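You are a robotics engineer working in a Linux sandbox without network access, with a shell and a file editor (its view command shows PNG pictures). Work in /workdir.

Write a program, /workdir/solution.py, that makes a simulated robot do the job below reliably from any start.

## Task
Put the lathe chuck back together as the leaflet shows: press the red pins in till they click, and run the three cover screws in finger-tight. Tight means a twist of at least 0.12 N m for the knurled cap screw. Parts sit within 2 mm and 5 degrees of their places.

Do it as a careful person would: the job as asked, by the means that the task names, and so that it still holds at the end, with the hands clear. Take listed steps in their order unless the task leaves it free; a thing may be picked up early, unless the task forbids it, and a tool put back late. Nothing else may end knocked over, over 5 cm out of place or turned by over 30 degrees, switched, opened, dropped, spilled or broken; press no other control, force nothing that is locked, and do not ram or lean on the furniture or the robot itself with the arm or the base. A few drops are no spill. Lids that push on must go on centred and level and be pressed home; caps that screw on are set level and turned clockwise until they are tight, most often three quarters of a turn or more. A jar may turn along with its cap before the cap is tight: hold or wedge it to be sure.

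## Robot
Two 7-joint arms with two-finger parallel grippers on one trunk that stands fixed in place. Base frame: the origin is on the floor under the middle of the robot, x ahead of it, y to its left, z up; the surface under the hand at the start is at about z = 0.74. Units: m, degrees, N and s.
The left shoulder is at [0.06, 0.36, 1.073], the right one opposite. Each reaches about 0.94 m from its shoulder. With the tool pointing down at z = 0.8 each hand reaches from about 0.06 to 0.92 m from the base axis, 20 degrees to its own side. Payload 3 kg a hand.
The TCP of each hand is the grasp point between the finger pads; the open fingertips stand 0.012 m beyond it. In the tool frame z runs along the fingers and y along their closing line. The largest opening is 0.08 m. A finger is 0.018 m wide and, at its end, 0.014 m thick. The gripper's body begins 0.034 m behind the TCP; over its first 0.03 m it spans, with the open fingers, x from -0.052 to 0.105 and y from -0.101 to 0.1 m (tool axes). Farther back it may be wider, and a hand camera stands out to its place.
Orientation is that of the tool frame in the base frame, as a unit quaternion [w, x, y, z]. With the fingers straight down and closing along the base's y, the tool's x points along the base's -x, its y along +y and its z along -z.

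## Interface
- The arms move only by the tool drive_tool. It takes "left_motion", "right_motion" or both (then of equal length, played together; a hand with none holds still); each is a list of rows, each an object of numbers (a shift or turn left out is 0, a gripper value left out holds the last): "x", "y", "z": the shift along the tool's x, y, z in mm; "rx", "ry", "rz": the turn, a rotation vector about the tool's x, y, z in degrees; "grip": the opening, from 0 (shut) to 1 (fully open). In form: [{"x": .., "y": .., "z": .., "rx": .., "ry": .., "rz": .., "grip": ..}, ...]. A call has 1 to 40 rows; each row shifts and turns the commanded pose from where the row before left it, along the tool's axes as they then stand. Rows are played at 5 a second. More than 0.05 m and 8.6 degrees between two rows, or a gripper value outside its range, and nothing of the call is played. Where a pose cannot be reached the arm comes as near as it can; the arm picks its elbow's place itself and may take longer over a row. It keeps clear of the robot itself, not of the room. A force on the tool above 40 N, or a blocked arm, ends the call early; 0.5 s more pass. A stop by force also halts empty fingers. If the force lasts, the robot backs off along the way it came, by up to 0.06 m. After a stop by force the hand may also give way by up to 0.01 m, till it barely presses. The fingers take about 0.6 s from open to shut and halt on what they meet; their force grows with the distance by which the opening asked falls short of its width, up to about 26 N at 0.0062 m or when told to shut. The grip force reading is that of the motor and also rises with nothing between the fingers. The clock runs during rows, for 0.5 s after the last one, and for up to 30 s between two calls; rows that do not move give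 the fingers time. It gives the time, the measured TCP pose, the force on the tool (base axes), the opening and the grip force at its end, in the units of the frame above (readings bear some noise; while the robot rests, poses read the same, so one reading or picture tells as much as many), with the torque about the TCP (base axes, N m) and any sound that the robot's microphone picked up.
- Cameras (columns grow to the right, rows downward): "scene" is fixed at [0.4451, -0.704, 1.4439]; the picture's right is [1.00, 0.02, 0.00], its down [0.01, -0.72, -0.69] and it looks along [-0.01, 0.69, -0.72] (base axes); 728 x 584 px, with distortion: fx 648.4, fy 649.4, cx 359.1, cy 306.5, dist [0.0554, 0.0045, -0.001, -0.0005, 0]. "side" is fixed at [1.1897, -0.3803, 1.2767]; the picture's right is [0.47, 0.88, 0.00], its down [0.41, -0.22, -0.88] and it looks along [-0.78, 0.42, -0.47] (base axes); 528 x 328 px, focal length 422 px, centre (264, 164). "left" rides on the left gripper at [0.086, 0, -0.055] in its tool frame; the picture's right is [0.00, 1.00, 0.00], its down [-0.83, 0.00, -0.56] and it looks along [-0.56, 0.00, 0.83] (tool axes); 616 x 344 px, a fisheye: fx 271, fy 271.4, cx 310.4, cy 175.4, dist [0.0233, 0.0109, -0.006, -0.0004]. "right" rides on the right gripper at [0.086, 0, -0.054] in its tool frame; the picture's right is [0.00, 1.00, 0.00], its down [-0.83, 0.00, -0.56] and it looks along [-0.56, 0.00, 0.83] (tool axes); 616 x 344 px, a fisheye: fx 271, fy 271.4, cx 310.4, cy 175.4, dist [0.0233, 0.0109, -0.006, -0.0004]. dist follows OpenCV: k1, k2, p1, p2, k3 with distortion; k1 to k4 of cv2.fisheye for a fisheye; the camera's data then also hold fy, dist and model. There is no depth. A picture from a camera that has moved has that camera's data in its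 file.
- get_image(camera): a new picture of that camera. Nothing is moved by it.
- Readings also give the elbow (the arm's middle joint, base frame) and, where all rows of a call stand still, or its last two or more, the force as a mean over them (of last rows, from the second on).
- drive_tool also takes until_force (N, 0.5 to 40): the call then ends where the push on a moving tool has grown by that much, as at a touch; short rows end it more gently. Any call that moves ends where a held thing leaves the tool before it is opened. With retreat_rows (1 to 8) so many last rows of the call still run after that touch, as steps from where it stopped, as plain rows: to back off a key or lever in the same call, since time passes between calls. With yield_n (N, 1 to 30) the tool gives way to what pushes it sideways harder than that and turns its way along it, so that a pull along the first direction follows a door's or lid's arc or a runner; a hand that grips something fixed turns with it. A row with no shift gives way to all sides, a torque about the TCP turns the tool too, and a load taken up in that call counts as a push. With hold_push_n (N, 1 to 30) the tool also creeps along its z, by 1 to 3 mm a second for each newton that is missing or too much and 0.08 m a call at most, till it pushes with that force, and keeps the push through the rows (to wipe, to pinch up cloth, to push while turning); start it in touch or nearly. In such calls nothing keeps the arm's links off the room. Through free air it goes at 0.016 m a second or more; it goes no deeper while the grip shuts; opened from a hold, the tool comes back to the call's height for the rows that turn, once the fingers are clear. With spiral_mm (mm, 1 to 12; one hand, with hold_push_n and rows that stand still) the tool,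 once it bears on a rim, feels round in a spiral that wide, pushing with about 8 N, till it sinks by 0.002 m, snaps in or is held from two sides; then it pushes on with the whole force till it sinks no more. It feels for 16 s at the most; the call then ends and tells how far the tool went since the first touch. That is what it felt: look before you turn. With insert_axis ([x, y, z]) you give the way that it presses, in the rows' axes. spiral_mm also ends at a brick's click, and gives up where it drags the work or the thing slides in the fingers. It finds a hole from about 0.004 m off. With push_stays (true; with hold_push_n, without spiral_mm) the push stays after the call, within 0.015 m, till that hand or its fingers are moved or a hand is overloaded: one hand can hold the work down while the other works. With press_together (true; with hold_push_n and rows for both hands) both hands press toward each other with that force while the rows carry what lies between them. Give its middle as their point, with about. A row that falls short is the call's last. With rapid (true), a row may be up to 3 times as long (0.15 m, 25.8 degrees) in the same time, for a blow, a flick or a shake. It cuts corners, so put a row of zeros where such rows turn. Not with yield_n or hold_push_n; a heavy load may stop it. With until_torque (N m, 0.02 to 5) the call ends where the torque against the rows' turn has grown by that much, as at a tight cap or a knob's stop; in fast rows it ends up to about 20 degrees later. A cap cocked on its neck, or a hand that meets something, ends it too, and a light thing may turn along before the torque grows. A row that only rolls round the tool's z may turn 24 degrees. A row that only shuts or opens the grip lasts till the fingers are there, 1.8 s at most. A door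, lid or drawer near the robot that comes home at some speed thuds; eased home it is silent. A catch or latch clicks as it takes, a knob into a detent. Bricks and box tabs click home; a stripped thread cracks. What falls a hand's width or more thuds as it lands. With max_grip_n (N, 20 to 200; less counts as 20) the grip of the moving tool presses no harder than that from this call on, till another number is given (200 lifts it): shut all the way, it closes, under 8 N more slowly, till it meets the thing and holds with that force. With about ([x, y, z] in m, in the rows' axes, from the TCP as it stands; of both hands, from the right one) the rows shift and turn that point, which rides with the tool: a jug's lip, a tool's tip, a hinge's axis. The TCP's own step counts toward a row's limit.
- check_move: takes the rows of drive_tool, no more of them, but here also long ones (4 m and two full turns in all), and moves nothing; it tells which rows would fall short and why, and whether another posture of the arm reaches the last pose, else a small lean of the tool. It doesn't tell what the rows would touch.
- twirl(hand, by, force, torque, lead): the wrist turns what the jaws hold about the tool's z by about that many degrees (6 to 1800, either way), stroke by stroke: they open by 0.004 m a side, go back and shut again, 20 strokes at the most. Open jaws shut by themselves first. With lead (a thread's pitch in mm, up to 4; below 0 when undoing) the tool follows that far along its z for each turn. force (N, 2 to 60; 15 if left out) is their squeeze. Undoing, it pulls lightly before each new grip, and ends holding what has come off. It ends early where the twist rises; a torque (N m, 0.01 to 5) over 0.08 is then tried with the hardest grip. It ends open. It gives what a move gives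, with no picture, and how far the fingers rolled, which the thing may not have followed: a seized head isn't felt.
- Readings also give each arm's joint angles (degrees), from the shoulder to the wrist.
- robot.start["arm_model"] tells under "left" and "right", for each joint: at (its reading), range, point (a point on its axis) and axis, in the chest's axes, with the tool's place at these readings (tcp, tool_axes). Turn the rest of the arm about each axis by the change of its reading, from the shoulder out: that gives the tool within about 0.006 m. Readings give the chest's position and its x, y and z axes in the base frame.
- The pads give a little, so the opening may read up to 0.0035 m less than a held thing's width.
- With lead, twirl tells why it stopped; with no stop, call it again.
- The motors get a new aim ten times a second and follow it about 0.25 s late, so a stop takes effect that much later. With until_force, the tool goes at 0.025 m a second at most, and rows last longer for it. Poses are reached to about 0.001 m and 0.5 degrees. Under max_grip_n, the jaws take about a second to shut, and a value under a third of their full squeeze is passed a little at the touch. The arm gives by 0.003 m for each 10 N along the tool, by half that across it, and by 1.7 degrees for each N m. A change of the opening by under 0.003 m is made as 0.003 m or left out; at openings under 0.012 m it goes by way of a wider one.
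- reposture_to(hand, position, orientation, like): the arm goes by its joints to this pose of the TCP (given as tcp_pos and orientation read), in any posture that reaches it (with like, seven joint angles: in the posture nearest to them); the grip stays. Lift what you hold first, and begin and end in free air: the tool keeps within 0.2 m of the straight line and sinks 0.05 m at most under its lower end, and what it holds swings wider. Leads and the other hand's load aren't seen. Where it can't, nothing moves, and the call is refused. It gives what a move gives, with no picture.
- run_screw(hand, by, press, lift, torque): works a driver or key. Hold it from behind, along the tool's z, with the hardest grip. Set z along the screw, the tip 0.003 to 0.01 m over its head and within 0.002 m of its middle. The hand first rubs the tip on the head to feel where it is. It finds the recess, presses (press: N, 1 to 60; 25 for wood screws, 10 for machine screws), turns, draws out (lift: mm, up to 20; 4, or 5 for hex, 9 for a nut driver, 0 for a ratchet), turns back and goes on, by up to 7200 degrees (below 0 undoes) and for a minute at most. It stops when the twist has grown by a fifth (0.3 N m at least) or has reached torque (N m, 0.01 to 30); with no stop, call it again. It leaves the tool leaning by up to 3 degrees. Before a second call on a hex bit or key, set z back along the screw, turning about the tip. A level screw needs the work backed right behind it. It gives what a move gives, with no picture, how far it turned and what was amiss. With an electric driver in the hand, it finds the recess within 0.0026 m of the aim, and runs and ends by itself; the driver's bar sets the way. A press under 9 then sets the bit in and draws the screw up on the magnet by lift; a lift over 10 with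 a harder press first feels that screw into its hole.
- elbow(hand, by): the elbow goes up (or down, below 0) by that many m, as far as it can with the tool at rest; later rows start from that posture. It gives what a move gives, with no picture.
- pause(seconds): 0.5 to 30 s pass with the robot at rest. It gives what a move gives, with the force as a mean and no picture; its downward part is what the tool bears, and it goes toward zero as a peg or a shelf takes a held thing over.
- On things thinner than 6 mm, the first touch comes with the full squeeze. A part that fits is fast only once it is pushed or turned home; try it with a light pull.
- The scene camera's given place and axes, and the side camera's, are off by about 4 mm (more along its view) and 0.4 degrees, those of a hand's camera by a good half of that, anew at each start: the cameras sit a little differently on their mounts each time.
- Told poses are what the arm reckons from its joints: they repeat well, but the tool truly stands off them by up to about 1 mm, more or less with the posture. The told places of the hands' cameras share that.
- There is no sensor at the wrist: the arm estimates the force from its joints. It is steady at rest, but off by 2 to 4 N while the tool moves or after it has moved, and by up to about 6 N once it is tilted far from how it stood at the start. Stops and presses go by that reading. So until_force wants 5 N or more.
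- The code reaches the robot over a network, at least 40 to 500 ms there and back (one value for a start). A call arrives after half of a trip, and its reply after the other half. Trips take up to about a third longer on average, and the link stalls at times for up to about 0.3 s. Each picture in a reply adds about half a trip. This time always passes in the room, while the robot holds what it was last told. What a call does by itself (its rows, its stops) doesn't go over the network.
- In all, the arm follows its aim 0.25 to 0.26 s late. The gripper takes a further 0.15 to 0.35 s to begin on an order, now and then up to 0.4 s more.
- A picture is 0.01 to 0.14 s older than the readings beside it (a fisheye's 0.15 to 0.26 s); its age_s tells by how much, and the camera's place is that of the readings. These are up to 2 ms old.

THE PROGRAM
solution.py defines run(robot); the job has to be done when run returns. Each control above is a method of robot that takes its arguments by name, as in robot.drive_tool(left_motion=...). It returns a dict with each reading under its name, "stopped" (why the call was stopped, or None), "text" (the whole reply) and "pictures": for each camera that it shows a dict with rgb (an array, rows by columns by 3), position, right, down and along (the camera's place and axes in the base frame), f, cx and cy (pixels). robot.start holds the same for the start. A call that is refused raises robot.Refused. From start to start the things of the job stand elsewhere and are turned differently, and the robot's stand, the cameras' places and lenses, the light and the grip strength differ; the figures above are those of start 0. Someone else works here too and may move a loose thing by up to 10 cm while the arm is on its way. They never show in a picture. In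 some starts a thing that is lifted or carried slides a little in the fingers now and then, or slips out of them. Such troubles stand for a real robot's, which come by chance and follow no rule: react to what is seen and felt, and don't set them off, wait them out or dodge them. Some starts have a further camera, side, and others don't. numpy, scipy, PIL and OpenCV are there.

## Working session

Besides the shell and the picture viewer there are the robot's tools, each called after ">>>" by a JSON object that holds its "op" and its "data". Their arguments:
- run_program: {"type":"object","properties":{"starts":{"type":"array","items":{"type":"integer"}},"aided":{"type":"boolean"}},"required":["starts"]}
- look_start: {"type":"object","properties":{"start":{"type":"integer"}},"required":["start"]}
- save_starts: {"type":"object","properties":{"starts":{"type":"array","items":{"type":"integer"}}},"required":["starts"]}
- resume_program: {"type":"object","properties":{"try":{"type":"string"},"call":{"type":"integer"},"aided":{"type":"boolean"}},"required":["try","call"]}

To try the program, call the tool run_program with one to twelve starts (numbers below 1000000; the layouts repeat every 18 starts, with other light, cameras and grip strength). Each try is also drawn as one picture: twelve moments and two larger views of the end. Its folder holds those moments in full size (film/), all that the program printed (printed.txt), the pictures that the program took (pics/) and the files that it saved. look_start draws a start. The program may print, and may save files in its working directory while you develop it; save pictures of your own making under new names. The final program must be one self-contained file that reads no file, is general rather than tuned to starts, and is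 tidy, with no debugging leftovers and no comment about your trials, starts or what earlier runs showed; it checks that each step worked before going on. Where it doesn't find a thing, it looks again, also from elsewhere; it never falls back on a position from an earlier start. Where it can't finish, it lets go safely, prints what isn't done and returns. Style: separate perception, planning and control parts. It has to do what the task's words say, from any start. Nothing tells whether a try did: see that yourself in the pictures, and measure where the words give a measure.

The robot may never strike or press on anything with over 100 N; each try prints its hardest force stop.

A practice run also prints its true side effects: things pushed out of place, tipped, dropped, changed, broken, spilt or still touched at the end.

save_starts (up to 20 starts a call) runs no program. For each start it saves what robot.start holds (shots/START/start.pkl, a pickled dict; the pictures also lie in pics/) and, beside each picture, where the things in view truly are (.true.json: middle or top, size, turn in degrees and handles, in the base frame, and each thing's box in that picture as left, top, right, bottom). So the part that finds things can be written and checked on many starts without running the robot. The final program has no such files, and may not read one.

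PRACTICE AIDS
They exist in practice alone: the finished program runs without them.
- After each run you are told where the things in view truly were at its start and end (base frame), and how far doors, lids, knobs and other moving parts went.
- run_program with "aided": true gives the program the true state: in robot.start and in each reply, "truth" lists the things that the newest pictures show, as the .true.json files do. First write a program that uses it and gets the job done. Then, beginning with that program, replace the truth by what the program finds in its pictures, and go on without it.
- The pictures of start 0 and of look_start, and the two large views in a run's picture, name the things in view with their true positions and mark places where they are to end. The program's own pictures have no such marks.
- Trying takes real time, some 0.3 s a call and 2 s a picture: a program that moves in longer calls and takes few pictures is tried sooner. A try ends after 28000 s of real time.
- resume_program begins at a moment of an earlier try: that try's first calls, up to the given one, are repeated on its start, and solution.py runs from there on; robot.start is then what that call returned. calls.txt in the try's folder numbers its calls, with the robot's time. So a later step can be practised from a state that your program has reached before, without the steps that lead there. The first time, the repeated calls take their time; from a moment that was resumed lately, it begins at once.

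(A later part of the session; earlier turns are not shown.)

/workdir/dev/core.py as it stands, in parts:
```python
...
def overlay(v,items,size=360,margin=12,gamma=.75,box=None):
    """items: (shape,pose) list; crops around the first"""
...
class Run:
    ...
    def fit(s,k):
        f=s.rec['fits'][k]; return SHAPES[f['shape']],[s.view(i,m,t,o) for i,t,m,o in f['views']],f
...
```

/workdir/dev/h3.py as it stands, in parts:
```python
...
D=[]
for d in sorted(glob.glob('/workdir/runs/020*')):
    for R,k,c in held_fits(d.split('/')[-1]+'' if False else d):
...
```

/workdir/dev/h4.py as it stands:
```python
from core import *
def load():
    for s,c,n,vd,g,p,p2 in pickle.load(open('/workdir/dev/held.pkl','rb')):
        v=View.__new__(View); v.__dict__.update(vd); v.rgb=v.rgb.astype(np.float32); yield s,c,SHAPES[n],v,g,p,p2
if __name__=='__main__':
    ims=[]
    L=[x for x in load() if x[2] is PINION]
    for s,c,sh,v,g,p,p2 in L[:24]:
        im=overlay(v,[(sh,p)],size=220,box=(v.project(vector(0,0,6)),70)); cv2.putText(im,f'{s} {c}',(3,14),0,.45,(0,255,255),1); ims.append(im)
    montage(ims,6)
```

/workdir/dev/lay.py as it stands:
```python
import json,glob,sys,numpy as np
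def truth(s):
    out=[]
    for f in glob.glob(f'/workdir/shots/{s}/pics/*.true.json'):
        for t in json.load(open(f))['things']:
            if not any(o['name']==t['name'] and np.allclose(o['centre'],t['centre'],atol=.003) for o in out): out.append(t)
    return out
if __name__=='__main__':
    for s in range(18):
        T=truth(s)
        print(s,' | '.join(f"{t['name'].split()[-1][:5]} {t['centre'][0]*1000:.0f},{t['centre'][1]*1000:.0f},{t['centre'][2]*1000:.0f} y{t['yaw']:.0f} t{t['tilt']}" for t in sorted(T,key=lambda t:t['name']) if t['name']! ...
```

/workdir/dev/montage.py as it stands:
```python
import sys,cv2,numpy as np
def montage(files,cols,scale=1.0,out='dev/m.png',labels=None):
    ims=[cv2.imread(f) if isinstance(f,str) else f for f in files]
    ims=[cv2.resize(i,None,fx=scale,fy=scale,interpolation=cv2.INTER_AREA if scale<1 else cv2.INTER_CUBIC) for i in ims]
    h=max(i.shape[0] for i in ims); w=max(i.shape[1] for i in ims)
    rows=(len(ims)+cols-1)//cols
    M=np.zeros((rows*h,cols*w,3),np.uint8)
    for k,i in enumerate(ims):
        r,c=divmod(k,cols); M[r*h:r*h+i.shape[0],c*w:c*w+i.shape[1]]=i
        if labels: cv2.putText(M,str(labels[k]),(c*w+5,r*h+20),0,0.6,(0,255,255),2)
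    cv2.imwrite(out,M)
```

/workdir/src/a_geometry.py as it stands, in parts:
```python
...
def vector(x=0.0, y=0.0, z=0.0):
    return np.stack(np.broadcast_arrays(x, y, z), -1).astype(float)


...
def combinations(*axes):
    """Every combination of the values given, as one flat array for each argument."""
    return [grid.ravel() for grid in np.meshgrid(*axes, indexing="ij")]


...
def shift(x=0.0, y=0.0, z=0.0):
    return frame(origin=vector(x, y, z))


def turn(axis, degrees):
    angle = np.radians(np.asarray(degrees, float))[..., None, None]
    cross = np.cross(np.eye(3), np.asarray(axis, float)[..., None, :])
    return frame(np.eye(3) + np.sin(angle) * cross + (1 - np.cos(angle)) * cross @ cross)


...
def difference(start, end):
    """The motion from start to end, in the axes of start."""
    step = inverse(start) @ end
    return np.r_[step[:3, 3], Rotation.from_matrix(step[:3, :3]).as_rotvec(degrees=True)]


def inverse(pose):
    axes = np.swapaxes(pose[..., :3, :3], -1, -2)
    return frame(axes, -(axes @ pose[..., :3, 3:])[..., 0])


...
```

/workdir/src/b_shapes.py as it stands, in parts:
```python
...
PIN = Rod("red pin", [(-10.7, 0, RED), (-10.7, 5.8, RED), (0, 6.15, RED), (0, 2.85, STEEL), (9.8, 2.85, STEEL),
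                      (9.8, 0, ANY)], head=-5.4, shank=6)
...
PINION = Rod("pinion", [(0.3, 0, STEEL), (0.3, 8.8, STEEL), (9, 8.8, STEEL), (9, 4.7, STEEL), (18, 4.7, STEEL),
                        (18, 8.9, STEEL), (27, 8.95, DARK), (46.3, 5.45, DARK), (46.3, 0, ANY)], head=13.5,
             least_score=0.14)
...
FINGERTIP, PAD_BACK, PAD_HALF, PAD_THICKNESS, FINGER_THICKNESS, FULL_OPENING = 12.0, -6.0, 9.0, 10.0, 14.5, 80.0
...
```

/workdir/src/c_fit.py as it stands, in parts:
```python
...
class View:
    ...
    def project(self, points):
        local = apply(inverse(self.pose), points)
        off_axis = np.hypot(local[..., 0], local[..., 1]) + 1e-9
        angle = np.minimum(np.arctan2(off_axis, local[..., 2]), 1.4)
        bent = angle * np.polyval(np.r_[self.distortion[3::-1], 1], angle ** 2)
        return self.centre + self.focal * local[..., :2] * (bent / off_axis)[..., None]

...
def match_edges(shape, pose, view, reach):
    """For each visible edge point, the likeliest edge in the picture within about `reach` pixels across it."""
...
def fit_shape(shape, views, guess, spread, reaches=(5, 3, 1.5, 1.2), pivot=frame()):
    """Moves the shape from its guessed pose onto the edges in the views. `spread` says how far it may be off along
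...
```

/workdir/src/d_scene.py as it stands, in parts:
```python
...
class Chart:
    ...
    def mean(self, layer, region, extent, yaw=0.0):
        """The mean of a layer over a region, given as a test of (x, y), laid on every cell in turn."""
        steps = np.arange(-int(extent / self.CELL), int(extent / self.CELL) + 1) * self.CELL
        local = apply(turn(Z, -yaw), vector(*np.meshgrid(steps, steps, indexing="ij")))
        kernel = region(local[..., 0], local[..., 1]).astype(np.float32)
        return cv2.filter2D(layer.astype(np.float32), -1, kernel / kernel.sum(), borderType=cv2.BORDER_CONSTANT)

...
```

```bash
cd /workdir && cat > dev/h5.py <<'E'
from h4 import *
pads=shift(z=FINGERTIP/2)
def ev(sh,v,po):
    m=match_edges(sh,po,v,1.2)
    return (len(m.strength),m.strength.mean()) if m else (0,0)
out=[]
for s,c,sh,v,g,p,p2 in load():
    if isinstance(sh,Disc): continue
    if sh is not PINION and abs(g[2,2])<.7: continue
    across, down, tip = combinations((-3.5, 0, 3.5), (-3.5, 0, 3.5, 7), (-16, -8, 0, 8, 16))
    G=pads @ shift(across, 0, down) @ turn(Y, tip) @ inverse(pads) @ g
    F=[fit_shape(sh,[v],q,(1.5,.3,1.5,1,4,1.5),(4,2,1.2,1.2),inverse(g)@pads).pose for q in G]
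    out.append((s,c,sh.name,g,p,ev(sh,v,p),F,[ev(sh,v,q) for q in F]))
pickle.dump(out,open('/workdir/dev/h5.pkl','wb'))
E
time python dev/h5.py && cat > dev/h6.py <<'E'
from core import *
pads=shift(z=FINGERTIP/2)
base=float(sys.argv[1])
for s,c,n,g,p,e,F,E in sorted(pickle.load(open('/workdir/dev/h5.pkl','rb')),key=lambda x:(x[2],x[3][0,2]>0)):
    E=np.array(E); val=E[:,0]*(E[:,1]-base); k=val.argmax(); d=difference(pads,F[k]@inverse(p)@pads)
    print('%-7s %2d %3d %+d kept n%3d %.2f  best n%3d %.2f ratio %.2f  dx %.1f dz %.1f tilt %.1f'%(n,s,c,round(g[0,2]),*e,*E[k],val[k]/(e[0]*(e[1]-base)),d[0],d[2],d[4]))
E
python dev/h6.py 0.1
```

```text
pinion   1 105 -1 kept n 82 0.31  best n 82 0.29 ratio 0.93  dx -0.0 dz -0.2 tilt 0.4
pinion   1 145 -1 kept n 84 0.31  best n 84 0.32 ratio 1.01  dx -0.1 dz -0.2 tilt 0.6
pinion  11 107 -1 kept n 82 0.31  best n 87 0.32 ratio 1.09  dx -3.8 dz 2.8 tilt -2.7
pinion  11 135 -1 kept n 80 0.34  best n 86 0.33 ratio 1.04  dx -2.7 dz 1.1 tilt 0.9
pinion  16  79 -1 kept n 77 0.33  best n 82 0.32 ratio 0.99  dx -2.3 dz 1.1 tilt 0.1
pinion  16 135 -1 kept n 75 0.33  best n 82 0.31 ratio 1.01  dx -2.6 dz 1.3 tilt 0.3
pinion  16 183 -1 kept n 78 0.35  best n 78 0.35 ratio 1.02  dx -0.2 dz 0.1 tilt 0.0
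pinion  17 100 -1 kept n 81 0.25  best n 80 0.28 ratio 1.15  dx -0.6 dz -0.3 tilt 1.6
pinion  17 144 -1 kept n 75 0.30  best n 75 0.30 ratio 1.01  dx -0.2 dz -0.1 tilt 0.7
pinion  17 195 -1 kept n 74 0.33  best n 75 0.33 ratio 1.02  dx -0.0 dz -0.0 tilt 0.2
pinion   2  78 -1 kept n 74 0.26  best n 79 0.26 ratio 1.04  dx -3.6 dz 2.7 tilt -3.1
pinion   2 134 -1 kept n 75 0.27  best n 77 0.28 ratio 1.12  dx -3.1 dz 4.3 tilt 12.3
pinion   3 132 -1 kept n 79 0.29  best n 83 0.30 ratio 1.09  dx -2.6 dz 1.1 tilt 0.8
pinion   4 154 -1 kept n 82 0.33  best n 82 0.33 ratio 1.00  dx -0.2 dz 0.0 tilt 0.1
pinion   5 125 -1 kept n 77 0.32  best n 79 0.33 ratio 1.06  dx -2.7 dz 1.2 tilt 0.5
pinion   5 168 -1 kept n 77 0.33  best n 81 0.34 ratio 1.11  dx -4.1 dz 2.5 tilt -1.7
pinion   6 154 -1 kept n 82 0.27  best n 84 0.27 ratio 0.99  dx -3.6 dz 2.9 tilt -3.2
pinion   7 109 -1 kept n 82 0.31  best n 85 0.33 ratio 1.09  dx -2.0 dz 1.0 tilt 0.4
pinion   8 138 -1 kept n 82 0.33  best n 86 0.33 ratio 1.05  dx -3.7 dz 2.6 tilt -1.8
pinion   9 106 -1 kept n 69 0.35  best n 73 0.34 ratio 1.02  dx -2.2 dz 1.2 tilt -0.2
pinion   1  79 +1 kept n 92 0.37  best n 92 0.38 ratio 1.04  dx -0.5 dz 0.3 tilt -0.4
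pinion   1 187 +1 kept n 91 0.30  best n 94 0.31 ratio 1.08  dx -1.1 dz 6.2 tilt 11.1
pinion  11  79 +1 kept n 86 0.41  best n 86 0.42 ratio 1.01  dx -0.4 dz 0.3 tilt -0.2
pinion  16 109 +1 kept n 88 0.44  best n 88 0.44 ratio 1.01  dx -0.5 dz 0.3 tilt -0.2
pinion  17 170 +1 kept n 85 0.39  best n 84 0.39 ratio 0.98  dx -0.5 dz 0.1 tilt -0.5
pinion   2 104 +1 kept n 89 0.25  best n 91 0.35 ratio 1.64  dx -0.8 dz 0.6 tilt -5.0
pinion   3  79 +1 kept n 88 0.30  best n 89 0.31 ratio 1.02  dx -0.2 dz -0.0 tilt -0.3
pinion   3 106 +1 kept n 90 0.39  best n 90 0.39 ratio 1.01  dx -0.5 dz 0.2 tilt -0.4
pinion   4 102 +1 kept n 88 0.37  best n 88 0.36 ratio 0.96  dx -0.4 dz 0.1 tilt -0.6
pinion   4 128 +1 kept n 89 0.43  best n 90 0.45 ratio 1.06  dx -0.7 dz 0.4 tilt -0.4
pinion   5  98 +1 kept n 87 0.41  best n 88 0.41 ratio 1.02  dx -0.6 dz 0.3 tilt -0.3
pinion   5 221 +1 kept n 87 0.37  best n 87 0.36 ratio 0.99  dx 0.1 dz -0.1 tilt -0.0
pinion   6  76 +1 kept n 87 0.31  best n 92 0.33 ratio 1.18  dx -2.8 dz -0.4 tilt -6.2
pinion   6 125 +1 kept n 90 0.34  best n 90 0.35 ratio 1.04  dx -0.4 dz 0.1 tilt -0.9
pinion   7  83 +1 kept n 88 0.43  best n 86 0.43 ratio 0.98  dx -0.4 dz 0.3 tilt -0.2
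pinion   7 134 +1 kept n 89 0.36  best n 90 0.36 ratio 1.00  dx -0.2 dz 0.0 tilt -0.3
pinion   8  80 +1 kept n 88 0.41  best n 86 0.41 ratio 0.99  dx -0.5 dz 0.2 tilt -0.7
pinion   8 110 +1 kept n 86 0.42  best n 87 0.42 ratio 1.01  dx -3.0 dz 1.9 tilt -1.4
pinion   9  78 +1 kept n 87 0.43  best n 87 0.43 ratio 1.01  dx -0.8 dz 0.5 tilt -0.4
pinion   9 130 +1 kept n 87 0.33  best n 87 0.34 ratio 1.02  dx -0.2 dz 0.1 tilt -0.0
red pin  1 228 +0 kept n 35 0.37  best n 36 0.42 ratio 1.19  dx -2.0 dz 1.3 tilt 0.4
red pin 11 179 +0 kept n 32 0.47  best n 34 0.51 ratio 1.17  dx -2.5 dz 1.4 tilt 4.9
red pin 11 226 +0 kept n 32 0.47  best n 34 0.46 ratio 1.04  dx -2.4 dz 1.4 tilt 4.9
red pin 11 308 +0 kept n 43 0.44  best n 46 0.43 ratio 1.05  dx -3.0 dz 2.3 tilt 6.3
red pin 17 345 +0 kept n 34 0.17  best n 38 0.46 ratio 5.88  dx -4.3 dz 5.3 tilt 4.6
red pin  3 194 +0 kept n 41 0.42  best n 47 0.41 ratio 1.11  dx -3.7 dz 3.0 tilt 6.7
red pin  4 356 +0 kept n 34 0.34  best n 34 0.35 ratio 1.07  dx 0.1 dz 0.4 tilt -7.6
red pin  6 249 +0 kept n 41 0.43  best n 43 0.44 ratio 1.07  dx -1.9 dz 1.6 tilt 0.7
red pin  6 332 +0 kept n 36 0.23  best n 38 0.30 ratio 1.62  dx -3.2 dz 3.7 tilt -8.0
red pin  9 201 +0 kept n 36 0.34  best n 39 0.37 ratio 1.23  dx -1.9 dz 1.1 tilt 6.0
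red pin  9 254 +0 kept n 32 0.37  best n 30 0.43 ratio 1.15  dx -1.2 dz 1.4 tilt -7.8
red pin 17 234 +0 kept n 35 0.35  best n 38 0.35 ratio 1.10  dx 0.1 dz -0.2 tilt 6.9
red pin 17 303 +0 kept n 37 0.46  best n 40 0.45 ratio 1.05  dx -2.2 dz 1.3 tilt 6.3
red pin  3 237 +0 kept n 34 0.18  best n 34 0.36 ratio 3.23  dx 0.7 dz 0.9 tilt -7.4
red pin  4 193 +0 kept n 35 0.33  best n 38 0.33 ratio 1.08  dx -0.2 dz -0.3 tilt 7.3
red pin  7 258 +0 kept n 37 0.40  best n 40 0.40 ratio 1.08  dx -3.3 dz 2.6 tilt 5.7
red pin  7 413 +0 kept n 38 0.35  best n 39 0.39 ratio 1.21  dx -2.9 dz 2.9 tilt -7.6
red pin  7 488 +0 kept n 37 0.33  best n 37 0.40 ratio 1.29  dx -2.2 dz 1.7 tilt -7.2
screw   11 473 +0 kept n 45 0.23  best n 46 0.54 ratio 3.38  dx -0.4 dz 2.9 tilt -2.5
screw   17 587 +0 kept n 44 0.20  best n 47 0.50 ratio 4.41  dx -0.1 dz 3.5 tilt -2.0
screw   11 395 +0 kept n 49 0.28  best n 49 0.54 ratio 2.38  dx 1.2 dz -2.0 tilt 0.7
screw   11 685 +0 kept n 45 0.11  best n 50 0.38 ratio 29.08  dx -0.3 dz 6.8 tilt -0.4
screw   17 483 +0 kept n 45 0.14  best n 46 0.43 ratio 7.71  dx -3.8 dz 6.7 tilt -7.7
screw   17 659 +0 kept n 48 0.59  best n 48 0.60 ratio 1.03  dx -0.2 dz 0.2 tilt -0.4
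real	0m38.758s
user	0m38.695s
sys	0m0.129s
```

```bash
cd /workdir && cat > dev/h7.py <<'E'
from h4 import *
H={(x[0],x[1]):x for x in pickle.load(open('/workdir/dev/h5.pkl','rb'))}
ims=[]
for s,c,sh,v,g,p,p2 in load():
    if (s,c) in ((3,237),(6,332),(17,345),(7,488),(2,104),(6,76)):
        _,_,_,_,_,e,F,E=H[s,c]; E=np.array(E); k=(E[:,0]*(E[:,1]-.1)).argmax()
        for po in (g,F[k]):
            im=overlay(v,[(sh,po)],size=300,box=(v.project(vector(0,0,12) if sh is PIN else vector(12,0,8)),45 if sh is PIN else 95)); cv2.putText(im,f'{s} {c}',(3,14),0,.45,(0,255,255),1); ims.append(im)
montage(ims,4)
E
python dev/h7.py; grep -B14 "pics \[237\]" runs/020_start3/log.txt | head -16 | cut -c1-170
```

```text
 416.3 FIT55 red pin pics [223] at [-11.64  -0.04   6.23] axis [ 1.   -0.    0.01] score 0.58  
 418.1  #224 l g [ 399.8  469.9 1049.7] F [-1.8  0.5  0. ] w 19.9 j7 -12  
 420.6  #225 l J [560.7   2.  954. ] F [-0.2  1.5  2. ] w 19.9 [ 15  16  16 122  66  38 -24]  
 422.2  #226 l m5 [560.3 -31.5 920. ] F [-0.7 -0.3  2. ] w 19.9 j7 -26  
 422.2 FIT56 red pin pics [227] at [560.74 -55.51 893.54] axis [-0.   -0.7  -0.71] score 0.42 moved [-1.37 -0.38 -0.33  0.12  0.06  0.  ]
 423.4  #228 l m2 [560.8 -35.2 913.3] F [-1.3  0.1  1.4] w 19.9 j7 -26  
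 425.8  #229 l m9 [561.  -46.1 903.8] F [-1.4  2.4  0.9] w 19.9 j7 -27 _force=8 
 427.0  #230 l g [561.1 -45.8 903.7] F [-1.4  2.4  0.8] w 11.3 j7 -27  
 428.0  #231 r g [560.2 -69.9 890.4] F [-0.1 -2.7 -2.2] w 21.8 j7 -127  
 429.6  #232 r m5 [ 560.  -105.4  925.2] F [ 0.  -1.3 -1.5] w 21.8 j7 -125  
 431.8  #233 r m7 [ 559.6 -105.5 1055.5] F [ 0.  -3.6 -1.9] w 21.8 j7 -109  
 434.8  #234 r J [ 399.6 -470.7 1050.1] F [ 2.3 -0.9 -1.1] w 21.8 [ -8 -33 -10 154  -6  60 -13]  
 437.7  #235 l J [439.8 102.  870. ] F [-2.4 -2.6 -1.3] w 11.3 [ 21   7  13 146  -3  28 -24]  
 438.9  #236 l m3 [439.8 101.7 844.2] F [-1.2 -1.4  2.1] w 11.3 j7 -21  
 438.9 FIT57 red pin pics [237] at [ 0.77  0.06 14.51] axis [0. 0. 1.] score 0.27 moved [0.41 0.07 0.46 0.05 0.04 0.01]
 438.9 FIT58 red pin pics [237] at [-0.88  0.05 14.54] axis [-0.46  0.    0.89] score 0.38  
```

View /workdir/dev/m.png

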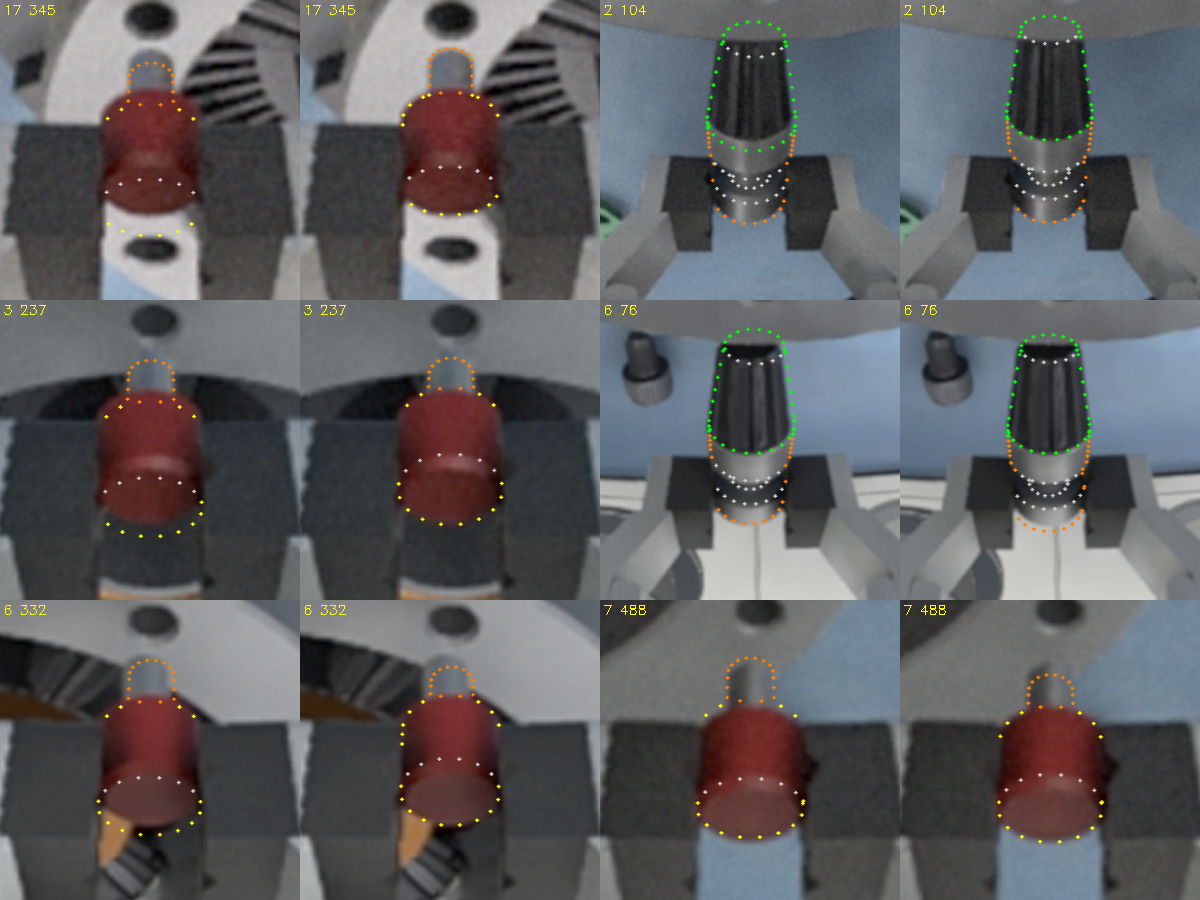

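```bash
cd /workdir && f(){ grep -A$3 "pics \[$2\]" runs/020_start$1/log.txt | tail -n +3 | sed -E 's/ +/ /g; s/j7 -?[0-9]+//; s/the (left|right) tool went since the first touch//' | cut -c8-130; echo; }; f 3 194 15; f 6 249 14;  f 11 179 14; f 11 226 14; f 11 308 13; f 17 234 18; f 17 303 14
```

```text
#195 l m2 [530.2 50.3 841.3] F [-1.1 -3.5 1.9] w 11.7  
#196 l m2 [530.4 50.3 837.6] F [-1.9 -3. 2.6] w 11.7  
#197 l m6 [530.5 49.9 830.5] F [-1. -3.6 8.9] w 11.7  _force=8 
#198 l g [530.6 49.8 830.5] F [-0.8 -2.3 2.5] w 19.9  
#199 l m3 [529.5 50.9 838.3] F [ 0. -1.8 0.6] w 19.9  
#200 l g [529.7 50.5 839.3] F [-2.1 -4.9 3.2] w 0.0  
#201 l m2 [529.3 51.4 840.3] F [-1.7 -4.3 0.8] w 0.0  
#202 l m2 [529.9 50.5 841.4] F [-2.1 -4. 0.7] w 0.0  
#203 l m26 [530.2 49.8 833. ] F [-3.1 0.4 4.4] w 0.0  _force=33 heard: snap | STOP24
#204 l m2 [529.9 50.8 840.7] F [-3.1 -1.1 -0.5] w 0.0  
#205 l m10 [529.7 51.2 832.9] F [-2.1 -3.5 1.3] w 0.0  _force=7 STOP8
#206 l m4 [529.8 51.1 832.9] F [-1.8 -3.6 0.9] w 0.0  _force=7 STOP3
#207 l m2 [530.4 50.1 841.8] F [-2.1 -3.5 -0.1] w 0.0  
#208 l m3 [530.4 51. 865.5] F [-1.1 -1.6 0.4] w 0.0  
#209 l J [ 399.6 470. 1049.7] F [ 0. -2.1 0.4] w 0.0 [ -7 -34 -10 154 -6 59 -13] 

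#250 l m2 [680.6 49.9 840.5] F [ 0. -0.9 1.7] w 11.7  
#251 l m2 [680.1 51.3 838.5] F [ 0.8 -1.2 2.1] w 11.7  
#252 l m2 [680.7 50. 837.8] F [0.3 0. 1.4] w 11.7  
#253 l m6 [680.7 50.3 831.8] F [ 2.1 -1.5 7.2] w 11.7  _force=8 
#254 l m4 [680.6 49.4 827.9] F [-1.1 0.7 2.6] w 11.7  push_n=10 ral_mm=4 : [0.0, -0.0008, -0.004] | stopped in row 4 (left 
#255 l m2 [680.6 49.9 827.9] F [-4.9 -1.1 4.9] w 11.7  _force=8 
#256 l g [680.5 49.9 827.9] F [-1. -1.5 2.1] w 19.6  
#257 l m3 [680.9 50.9 841.2] F [-1. -0.1 1.9] w 19.6  
#258 l g [680.8 50.9 841. ] F [-0.9 -0.2 1.9] w 0.0  
#259 l m2 [679.6 49.5 841.8] F [0. 0.3 0.9] w 0.0  
#260 l m26 [680.6 49.4 837.3] F [ 1.6 -1.1 4.2] w 0.0  _force=33 STOP24
#261 l m2 [678.4 50.4 841.4] F [-0.4 -0.7 1.5] w 0.0  
#262 l m10 [680.1 50.3 837.6] F [-0.5 -0.3 1.2] w 0.0  _force=7 STOP7
#263 l m7 [679.9 50.2 837.5] F [-0.8 0.2 1.5] w 0.0  _force=7 STOP4

#180 l m2 [439.6 101.9 841. ] F [-1.3 0.7 1.7] w 10.9  
#181 l m2 [439.6 101.6 837.8] F [-1.9 0.6 1.5] w 10.9  
#182 l m6 [439.2 101.8 830.4] F [-2.5 2.5 7.2] w 10.9  _force=8 
#183 l g [439.2 101.9 830.4] F [-0.4 1.4 0.2] w 19.1  
#184 l m3 [439.5 102.8 838.9] F [0.9 1.3 0.9] w 19.1  
#185 l g [439.9 101.9 839.9] F [ 1.2 -0.8 3.1] w 0.0  
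#186 l m2 [439.8 102.2 840.7] F [1.2 1.1 0.5] w 0.0  
#187 l m26 [440.4 101.6 833. ] F [1.2 1.5 4.2] w 0.0  _force=33 heard: snap | STOP22
#188 l m2 [439. 102.1 841.3] F [ 1.2 0.7 -0.8] w 0.0  
#189 l m10 [439.3 102.2 833.1] F [1.4 1. 0.2] w 0.0  _force=7 STOP9
#190 l m4 [439.2 102.3 833.1] F [1.6 0.6 1.1] w 0.0  _force=7 STOP4
#191 l m2 [439.9 101.6 841.7] F [0.6 1.4 0.4] w 0.0  
#192 l m3 [439.3 101.6 866.1] F [0.6 0.1 1.1] w 0.0  
#193 l J [ 400.4 469.9 1050. ] F [0.8 2.4 1.3] w 0.0 [ -8 -33 -10 154 -6 59 -12] 

#227 l m2 [440.4 -2.8 841.4] F [ 0.7 -0.6 1.5] w 10.9  
#228 l m2 [439.9 -1.9 838.3] F [0.4 0.3 1.4] w 10.9  
#229 l m6 [440.2 -2.5 830. ] F [-0.5 1.6 5.7] w 10.9  _force=8 
#230 l g [440.2 -2.4 829.7] F [0.6 1. 0.9] w 19.1  
#231 l m3 [439.2 -2. 840. ] F [0.6 0.5 0.9] w 19.1  
#232 l g [439.1 -2. 840. ] F [0.7 0.8 1. ] w 0.0  
#233 l m2 [438.9 -1.8 841.4] F [1. 1. 0.9] w 0.0  
#234 l m26 [439.9 -2.6 833.1] F [0.2 3.1 6.1] w 0.0  _force=33 heard: snap | STOP23
#235 l m2 [439.4 -2.1 841.7] F [1.6 0.6 2.1] w 0.0  
#236 l m10 [439.1 -1.1 833.1] F [ 1.5 -0.4 1.6] w 0.0  _force=7 STOP9
#237 l m5 [439.4 -1.5 833.1] F [ 2.1 -0.1 1.4] w 0.0  _force=7 STOP2
#238 l m2 [439.8 -2.5 841.9] F [ 0.6 -0.2 0.8] w 0.0  
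#239 l m3 [439.7 -1.8 866.6] F [ 0.8 -1.2 0.6] w 0.0  
#240 l J [ 399.6 470.6 1050.2] F [ 0.5 0.5 -0.6] w 0.0 [ -7 -34 -10 154 -6 60 -13] 

#309 l m2 [530.3 49.8 841.1] F [-0.3 0.6 -0.3] w 11.7  
#310 l m2 [530.3 50.2 838. ] F [ 0.8 0.5 -0.1] w 11.7  
#311 l m6 [530.5 50.2 829.9] F [ 0.9 0.3 -0.1] w 11.7  _force=8 STOP6
#312 l m3 [530.5 50.2 829.9] F [ 0.5 0.1 -0.1] w 11.7  _force=8 STOP3
#313 l g [530.5 50.1 829.9] F [ 0.1 -0.1 -0.3] w 19.5  
#314 l m3 [529.8 49.6 841.4] F [ 0.7 0.7 -1.6] w 19.5  
#315 l g [529.6 50.2 841.9] F [0.6 0.7 0. ] w 0.0  
#316 l m27 [529.7 50.2 833. ] F [-1.3 1.7 2.3] w 0.0  _force=33 heard: snap | STOP24
#317 l m2 [529.5 49.9 841. ] F [ 0. -0.3 1. ] w 0.0  
#318 l m10 [529.9 49.4 833.2] F [-0.5 0.5 2. ] w 0.0  _force=7 STOP9
#319 l m5 [529.9 49.3 833.2] F [-0.6 0.2 1.8] w 0.0  _force=7 STOP4
#320 l m2 [529.4 50. 841.4] F [-0.7 0.1 0.6] w 0.0  
#321 l m3 [529.6 48.6 866.2] F [-0.4 -0.2 2.7] w 0.0  

#235 l m3 [528.4 1. 843.1] F [-0.2 -0.1 -0.3] w 11.4  
#236 l m2 [530.4 1.7 839.9] F [-1.2 2.8 -0.2] w 11.4  
#237 l m2 [530.2 0.5 840. ] F [-1.3 1. 0.1] w 11.4  
#238 l m2 [528.9 0.9 840.8] F [-0.6 1. -1.4] w 11.4  
#239 l m6 [528.8 0.6 835.6] F [-1. 1. -0.1] w 11.4  _force=8 STOP5
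#240 l m4 [529.1 1. 835.5] F [-0.5 0.2 0.7] w 11.4  _force=8 STOP3
#241 l m4 [529. 0.8 829.9] F [-2.3 1.4 0.9] w 11.4  push_n=10 ral_mm=4 : [-0.0001, 0.0, -0.0057] | stopped in row 4 (left h
#242 l m2 [529.2 0.8 830. ] F [-1.2 1.6 2. ] w 11.4  _force=8 
#243 l g [529. 0.8 828.5] F [-1.3 0.6 -0.2] w 19.5  
#244 l m3 [530.4 0.5 843.8] F [-1.1 1.3 -0.1] w 19.5  
#245 l g [530.3 0.5 843.8] F [-1. 0.9 -0.1] w 0.0  
#246 l m2 [530.4 0.6 841.7] F [-0.4 1.5 -0.1] w 0.0  
#247 l m26 [530.8 0.8 833.3] F [-1.5 1.9 0.9] w 0.0  _force=33 heard: snap | STOP24
#248 l m2 [529.5 0.1 842.4] F [-1.2 -0.4 -0.9] w 0.0  
#249 l m10 [530.7 -0.2 833.3] F [-1.2 1.2 0.7] w 0.0  _force=7 STOP9
#250 l m4 [530.7 -0.2 833.3] F [-0.7 0.9 0.2] w 0.0  _force=7 STOP4
#251 l m2 [530.7 0.1 842.3] F [-2.6 0.6 -0.1] w 0.0  
#252 l m3 [529.5 0.3 867.5] F [-0.8 1.4 0.3] w 0.0  

#304 l m2 [440.7 52. 842.7] F [-2.9 0.2 -1. ] w 11.4  
#305 l m2 [440.3 51.9 838.4] F [-2. 1.8 -0.3] w 11.4  
#306 l m6 [440.6 52.4 831.7] F [-3.1 0.8 5.1] w 11.4  _force=8 
#307 l g [440.6 52.4 831.6] F [ 0. 1. -1.5] w 19.5  
#308 l m3 [440. 52.5 839.9] F [-1.8 0.9 -0.8] w 19.5  
#309 l g [440. 52.5 839.9] F [-1.8 0.9 -0.7] w 0.0  
#310 l m2 [440.7 52.7 842.2] F [0. 1.3 0.9] w 0.0  
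#311 l m26 [440.4 52.1 833.4] F [-1.5 1.1 2.9] w 0.0  _force=33 heard: snap | STOP22
#312 l m2 [440.4 52.4 842.5] F [-2. 1.4 -0.5] w 0.0  
#313 l m10 [440.5 52.6 833.5] F [-1. 1. -0.4] w 0.0  _force=7 STOP9
#314 l m4 [440.4 52.7 833.5] F [-2.6 1. 0. ] w 0.0  _force=7 STOP4
#315 l m2 [440.4 51.9 842.4] F [-0.5 1.3 -0.5] w 0.0  
#316 l m3 [439.8 52.6 867.5] F [-0.5 0.8 -0.4] w 0.0  
#317 l J [ 400.6 469.8 1049.9] F [ 0.3 1. -0.8] w 0.0 [ -8 -33 -10 154 -6 59 -13] 
```

```bash
cd /workdir && cat > dev/h8.py <<'E'
from core import *
ims=[]
for d in sorted(glob.glob('/workdir/runs/020*')):
    R=Run(d)
    for k,f in enumerate(R.rec['fits']):
        if f['fn']=='fit_shape' and len(f['views'])==1 and f['spread'][0]==0.8:
            c=R.rec['views'][f['views'][0][0]]['call']
            if (R.start,c) in ((3,227),(17,335),(6,322),(3,184),(11,169),(17,649),(11,385),(7,180)):
                sh,vs,_=R.fit(k); im=overlay(vs[0],[(sh,f['pose'])],size=330,margin=35); cv2.putText(im,f'{R.start} {c} {f["score"]:.2f}',(3,14),0,.45,(0,255,255),1); ims.append(im)
montage(ims,4)
E
python dev/h8.py; for s in 4 5 17; do grep -B1 -A0 "SETBACK it has been moved" runs/020_start$s/log.txt | grep FIT | cut -c1-160; done;  grep -E "FIT.*(scroll gear) pics \[[0-9]+, [0-9]+\]" runs/020_start4/log.txt | cut -c1-120;  grep -E "FIT.*(thrust ring) pics \[[0-9]+, [0-9]+\]" runs/020_start{5,17}/log.txt | cut -c1-140
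```

```text
  62.0 FIT12 scroll gear pics [27] at [475.03 141.16 740.13] axis [ 0.   -0.01  1.  ] score 0.07 moved [-0.03  0.15 -0.08  0.39  0.05 -0.  ]
 104.6 FIT16 thrust ring pics [49] at [441.69 185.96 740.64] axis [-0.  0.  1.] score 0.02 moved [-0.   -0.04  0.04 -0.01  0.   -0.  ]
 546.7 FIT60 pinion pics [246] at [590.15 223.54 751.73] axis [ 0.12 -0.99  0.04] score 0.09 moved [-0.03 -1.15 -0.01 -0.16 -0.01 -0.  ]
 106.2 FIT16 thrust ring pics [51] at [342.89 122.71 741.51] axis [ 0. -0.  1.] score 0.02 moved [ 0.01 -0.03 -0.01  0.01  0.01  0.  ]
  54.6 FIT11 scroll gear pics [22, 24] at [475.05 141.01 740.21] axis [0.   0.01 1.  ] score 0.42  
 101.3 FIT18 scroll gear pics [41, 43] at [421.11 118.53 739.53] axis [0.01 0.01 1.  ] score 0.42  
runs/020_start5/log.txt:  97.3 FIT15 thrust ring pics [44, 46] at [441.69 186.   740.6 ] axis [-0.  0.  1.] score 0.59  
runs/020_start5/log.txt: 138.9 FIT21 thrust ring pics [63, 65] at [415.09 106.91 740.52] axis [ 0. -0.  1.] score 0.58  
runs/020_start17/log.txt:  98.0 FIT15 thrust ring pics [46, 48] at [342.88 122.74 741.51] axis [ 0. -0.  1.] score 0.55  
runs/020_start17/log.txt: 141.8 FIT21 thrust ring pics [65, 67] at [426.03 152.29 741.46] axis [0. 0. 1.] score 0.56  
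```

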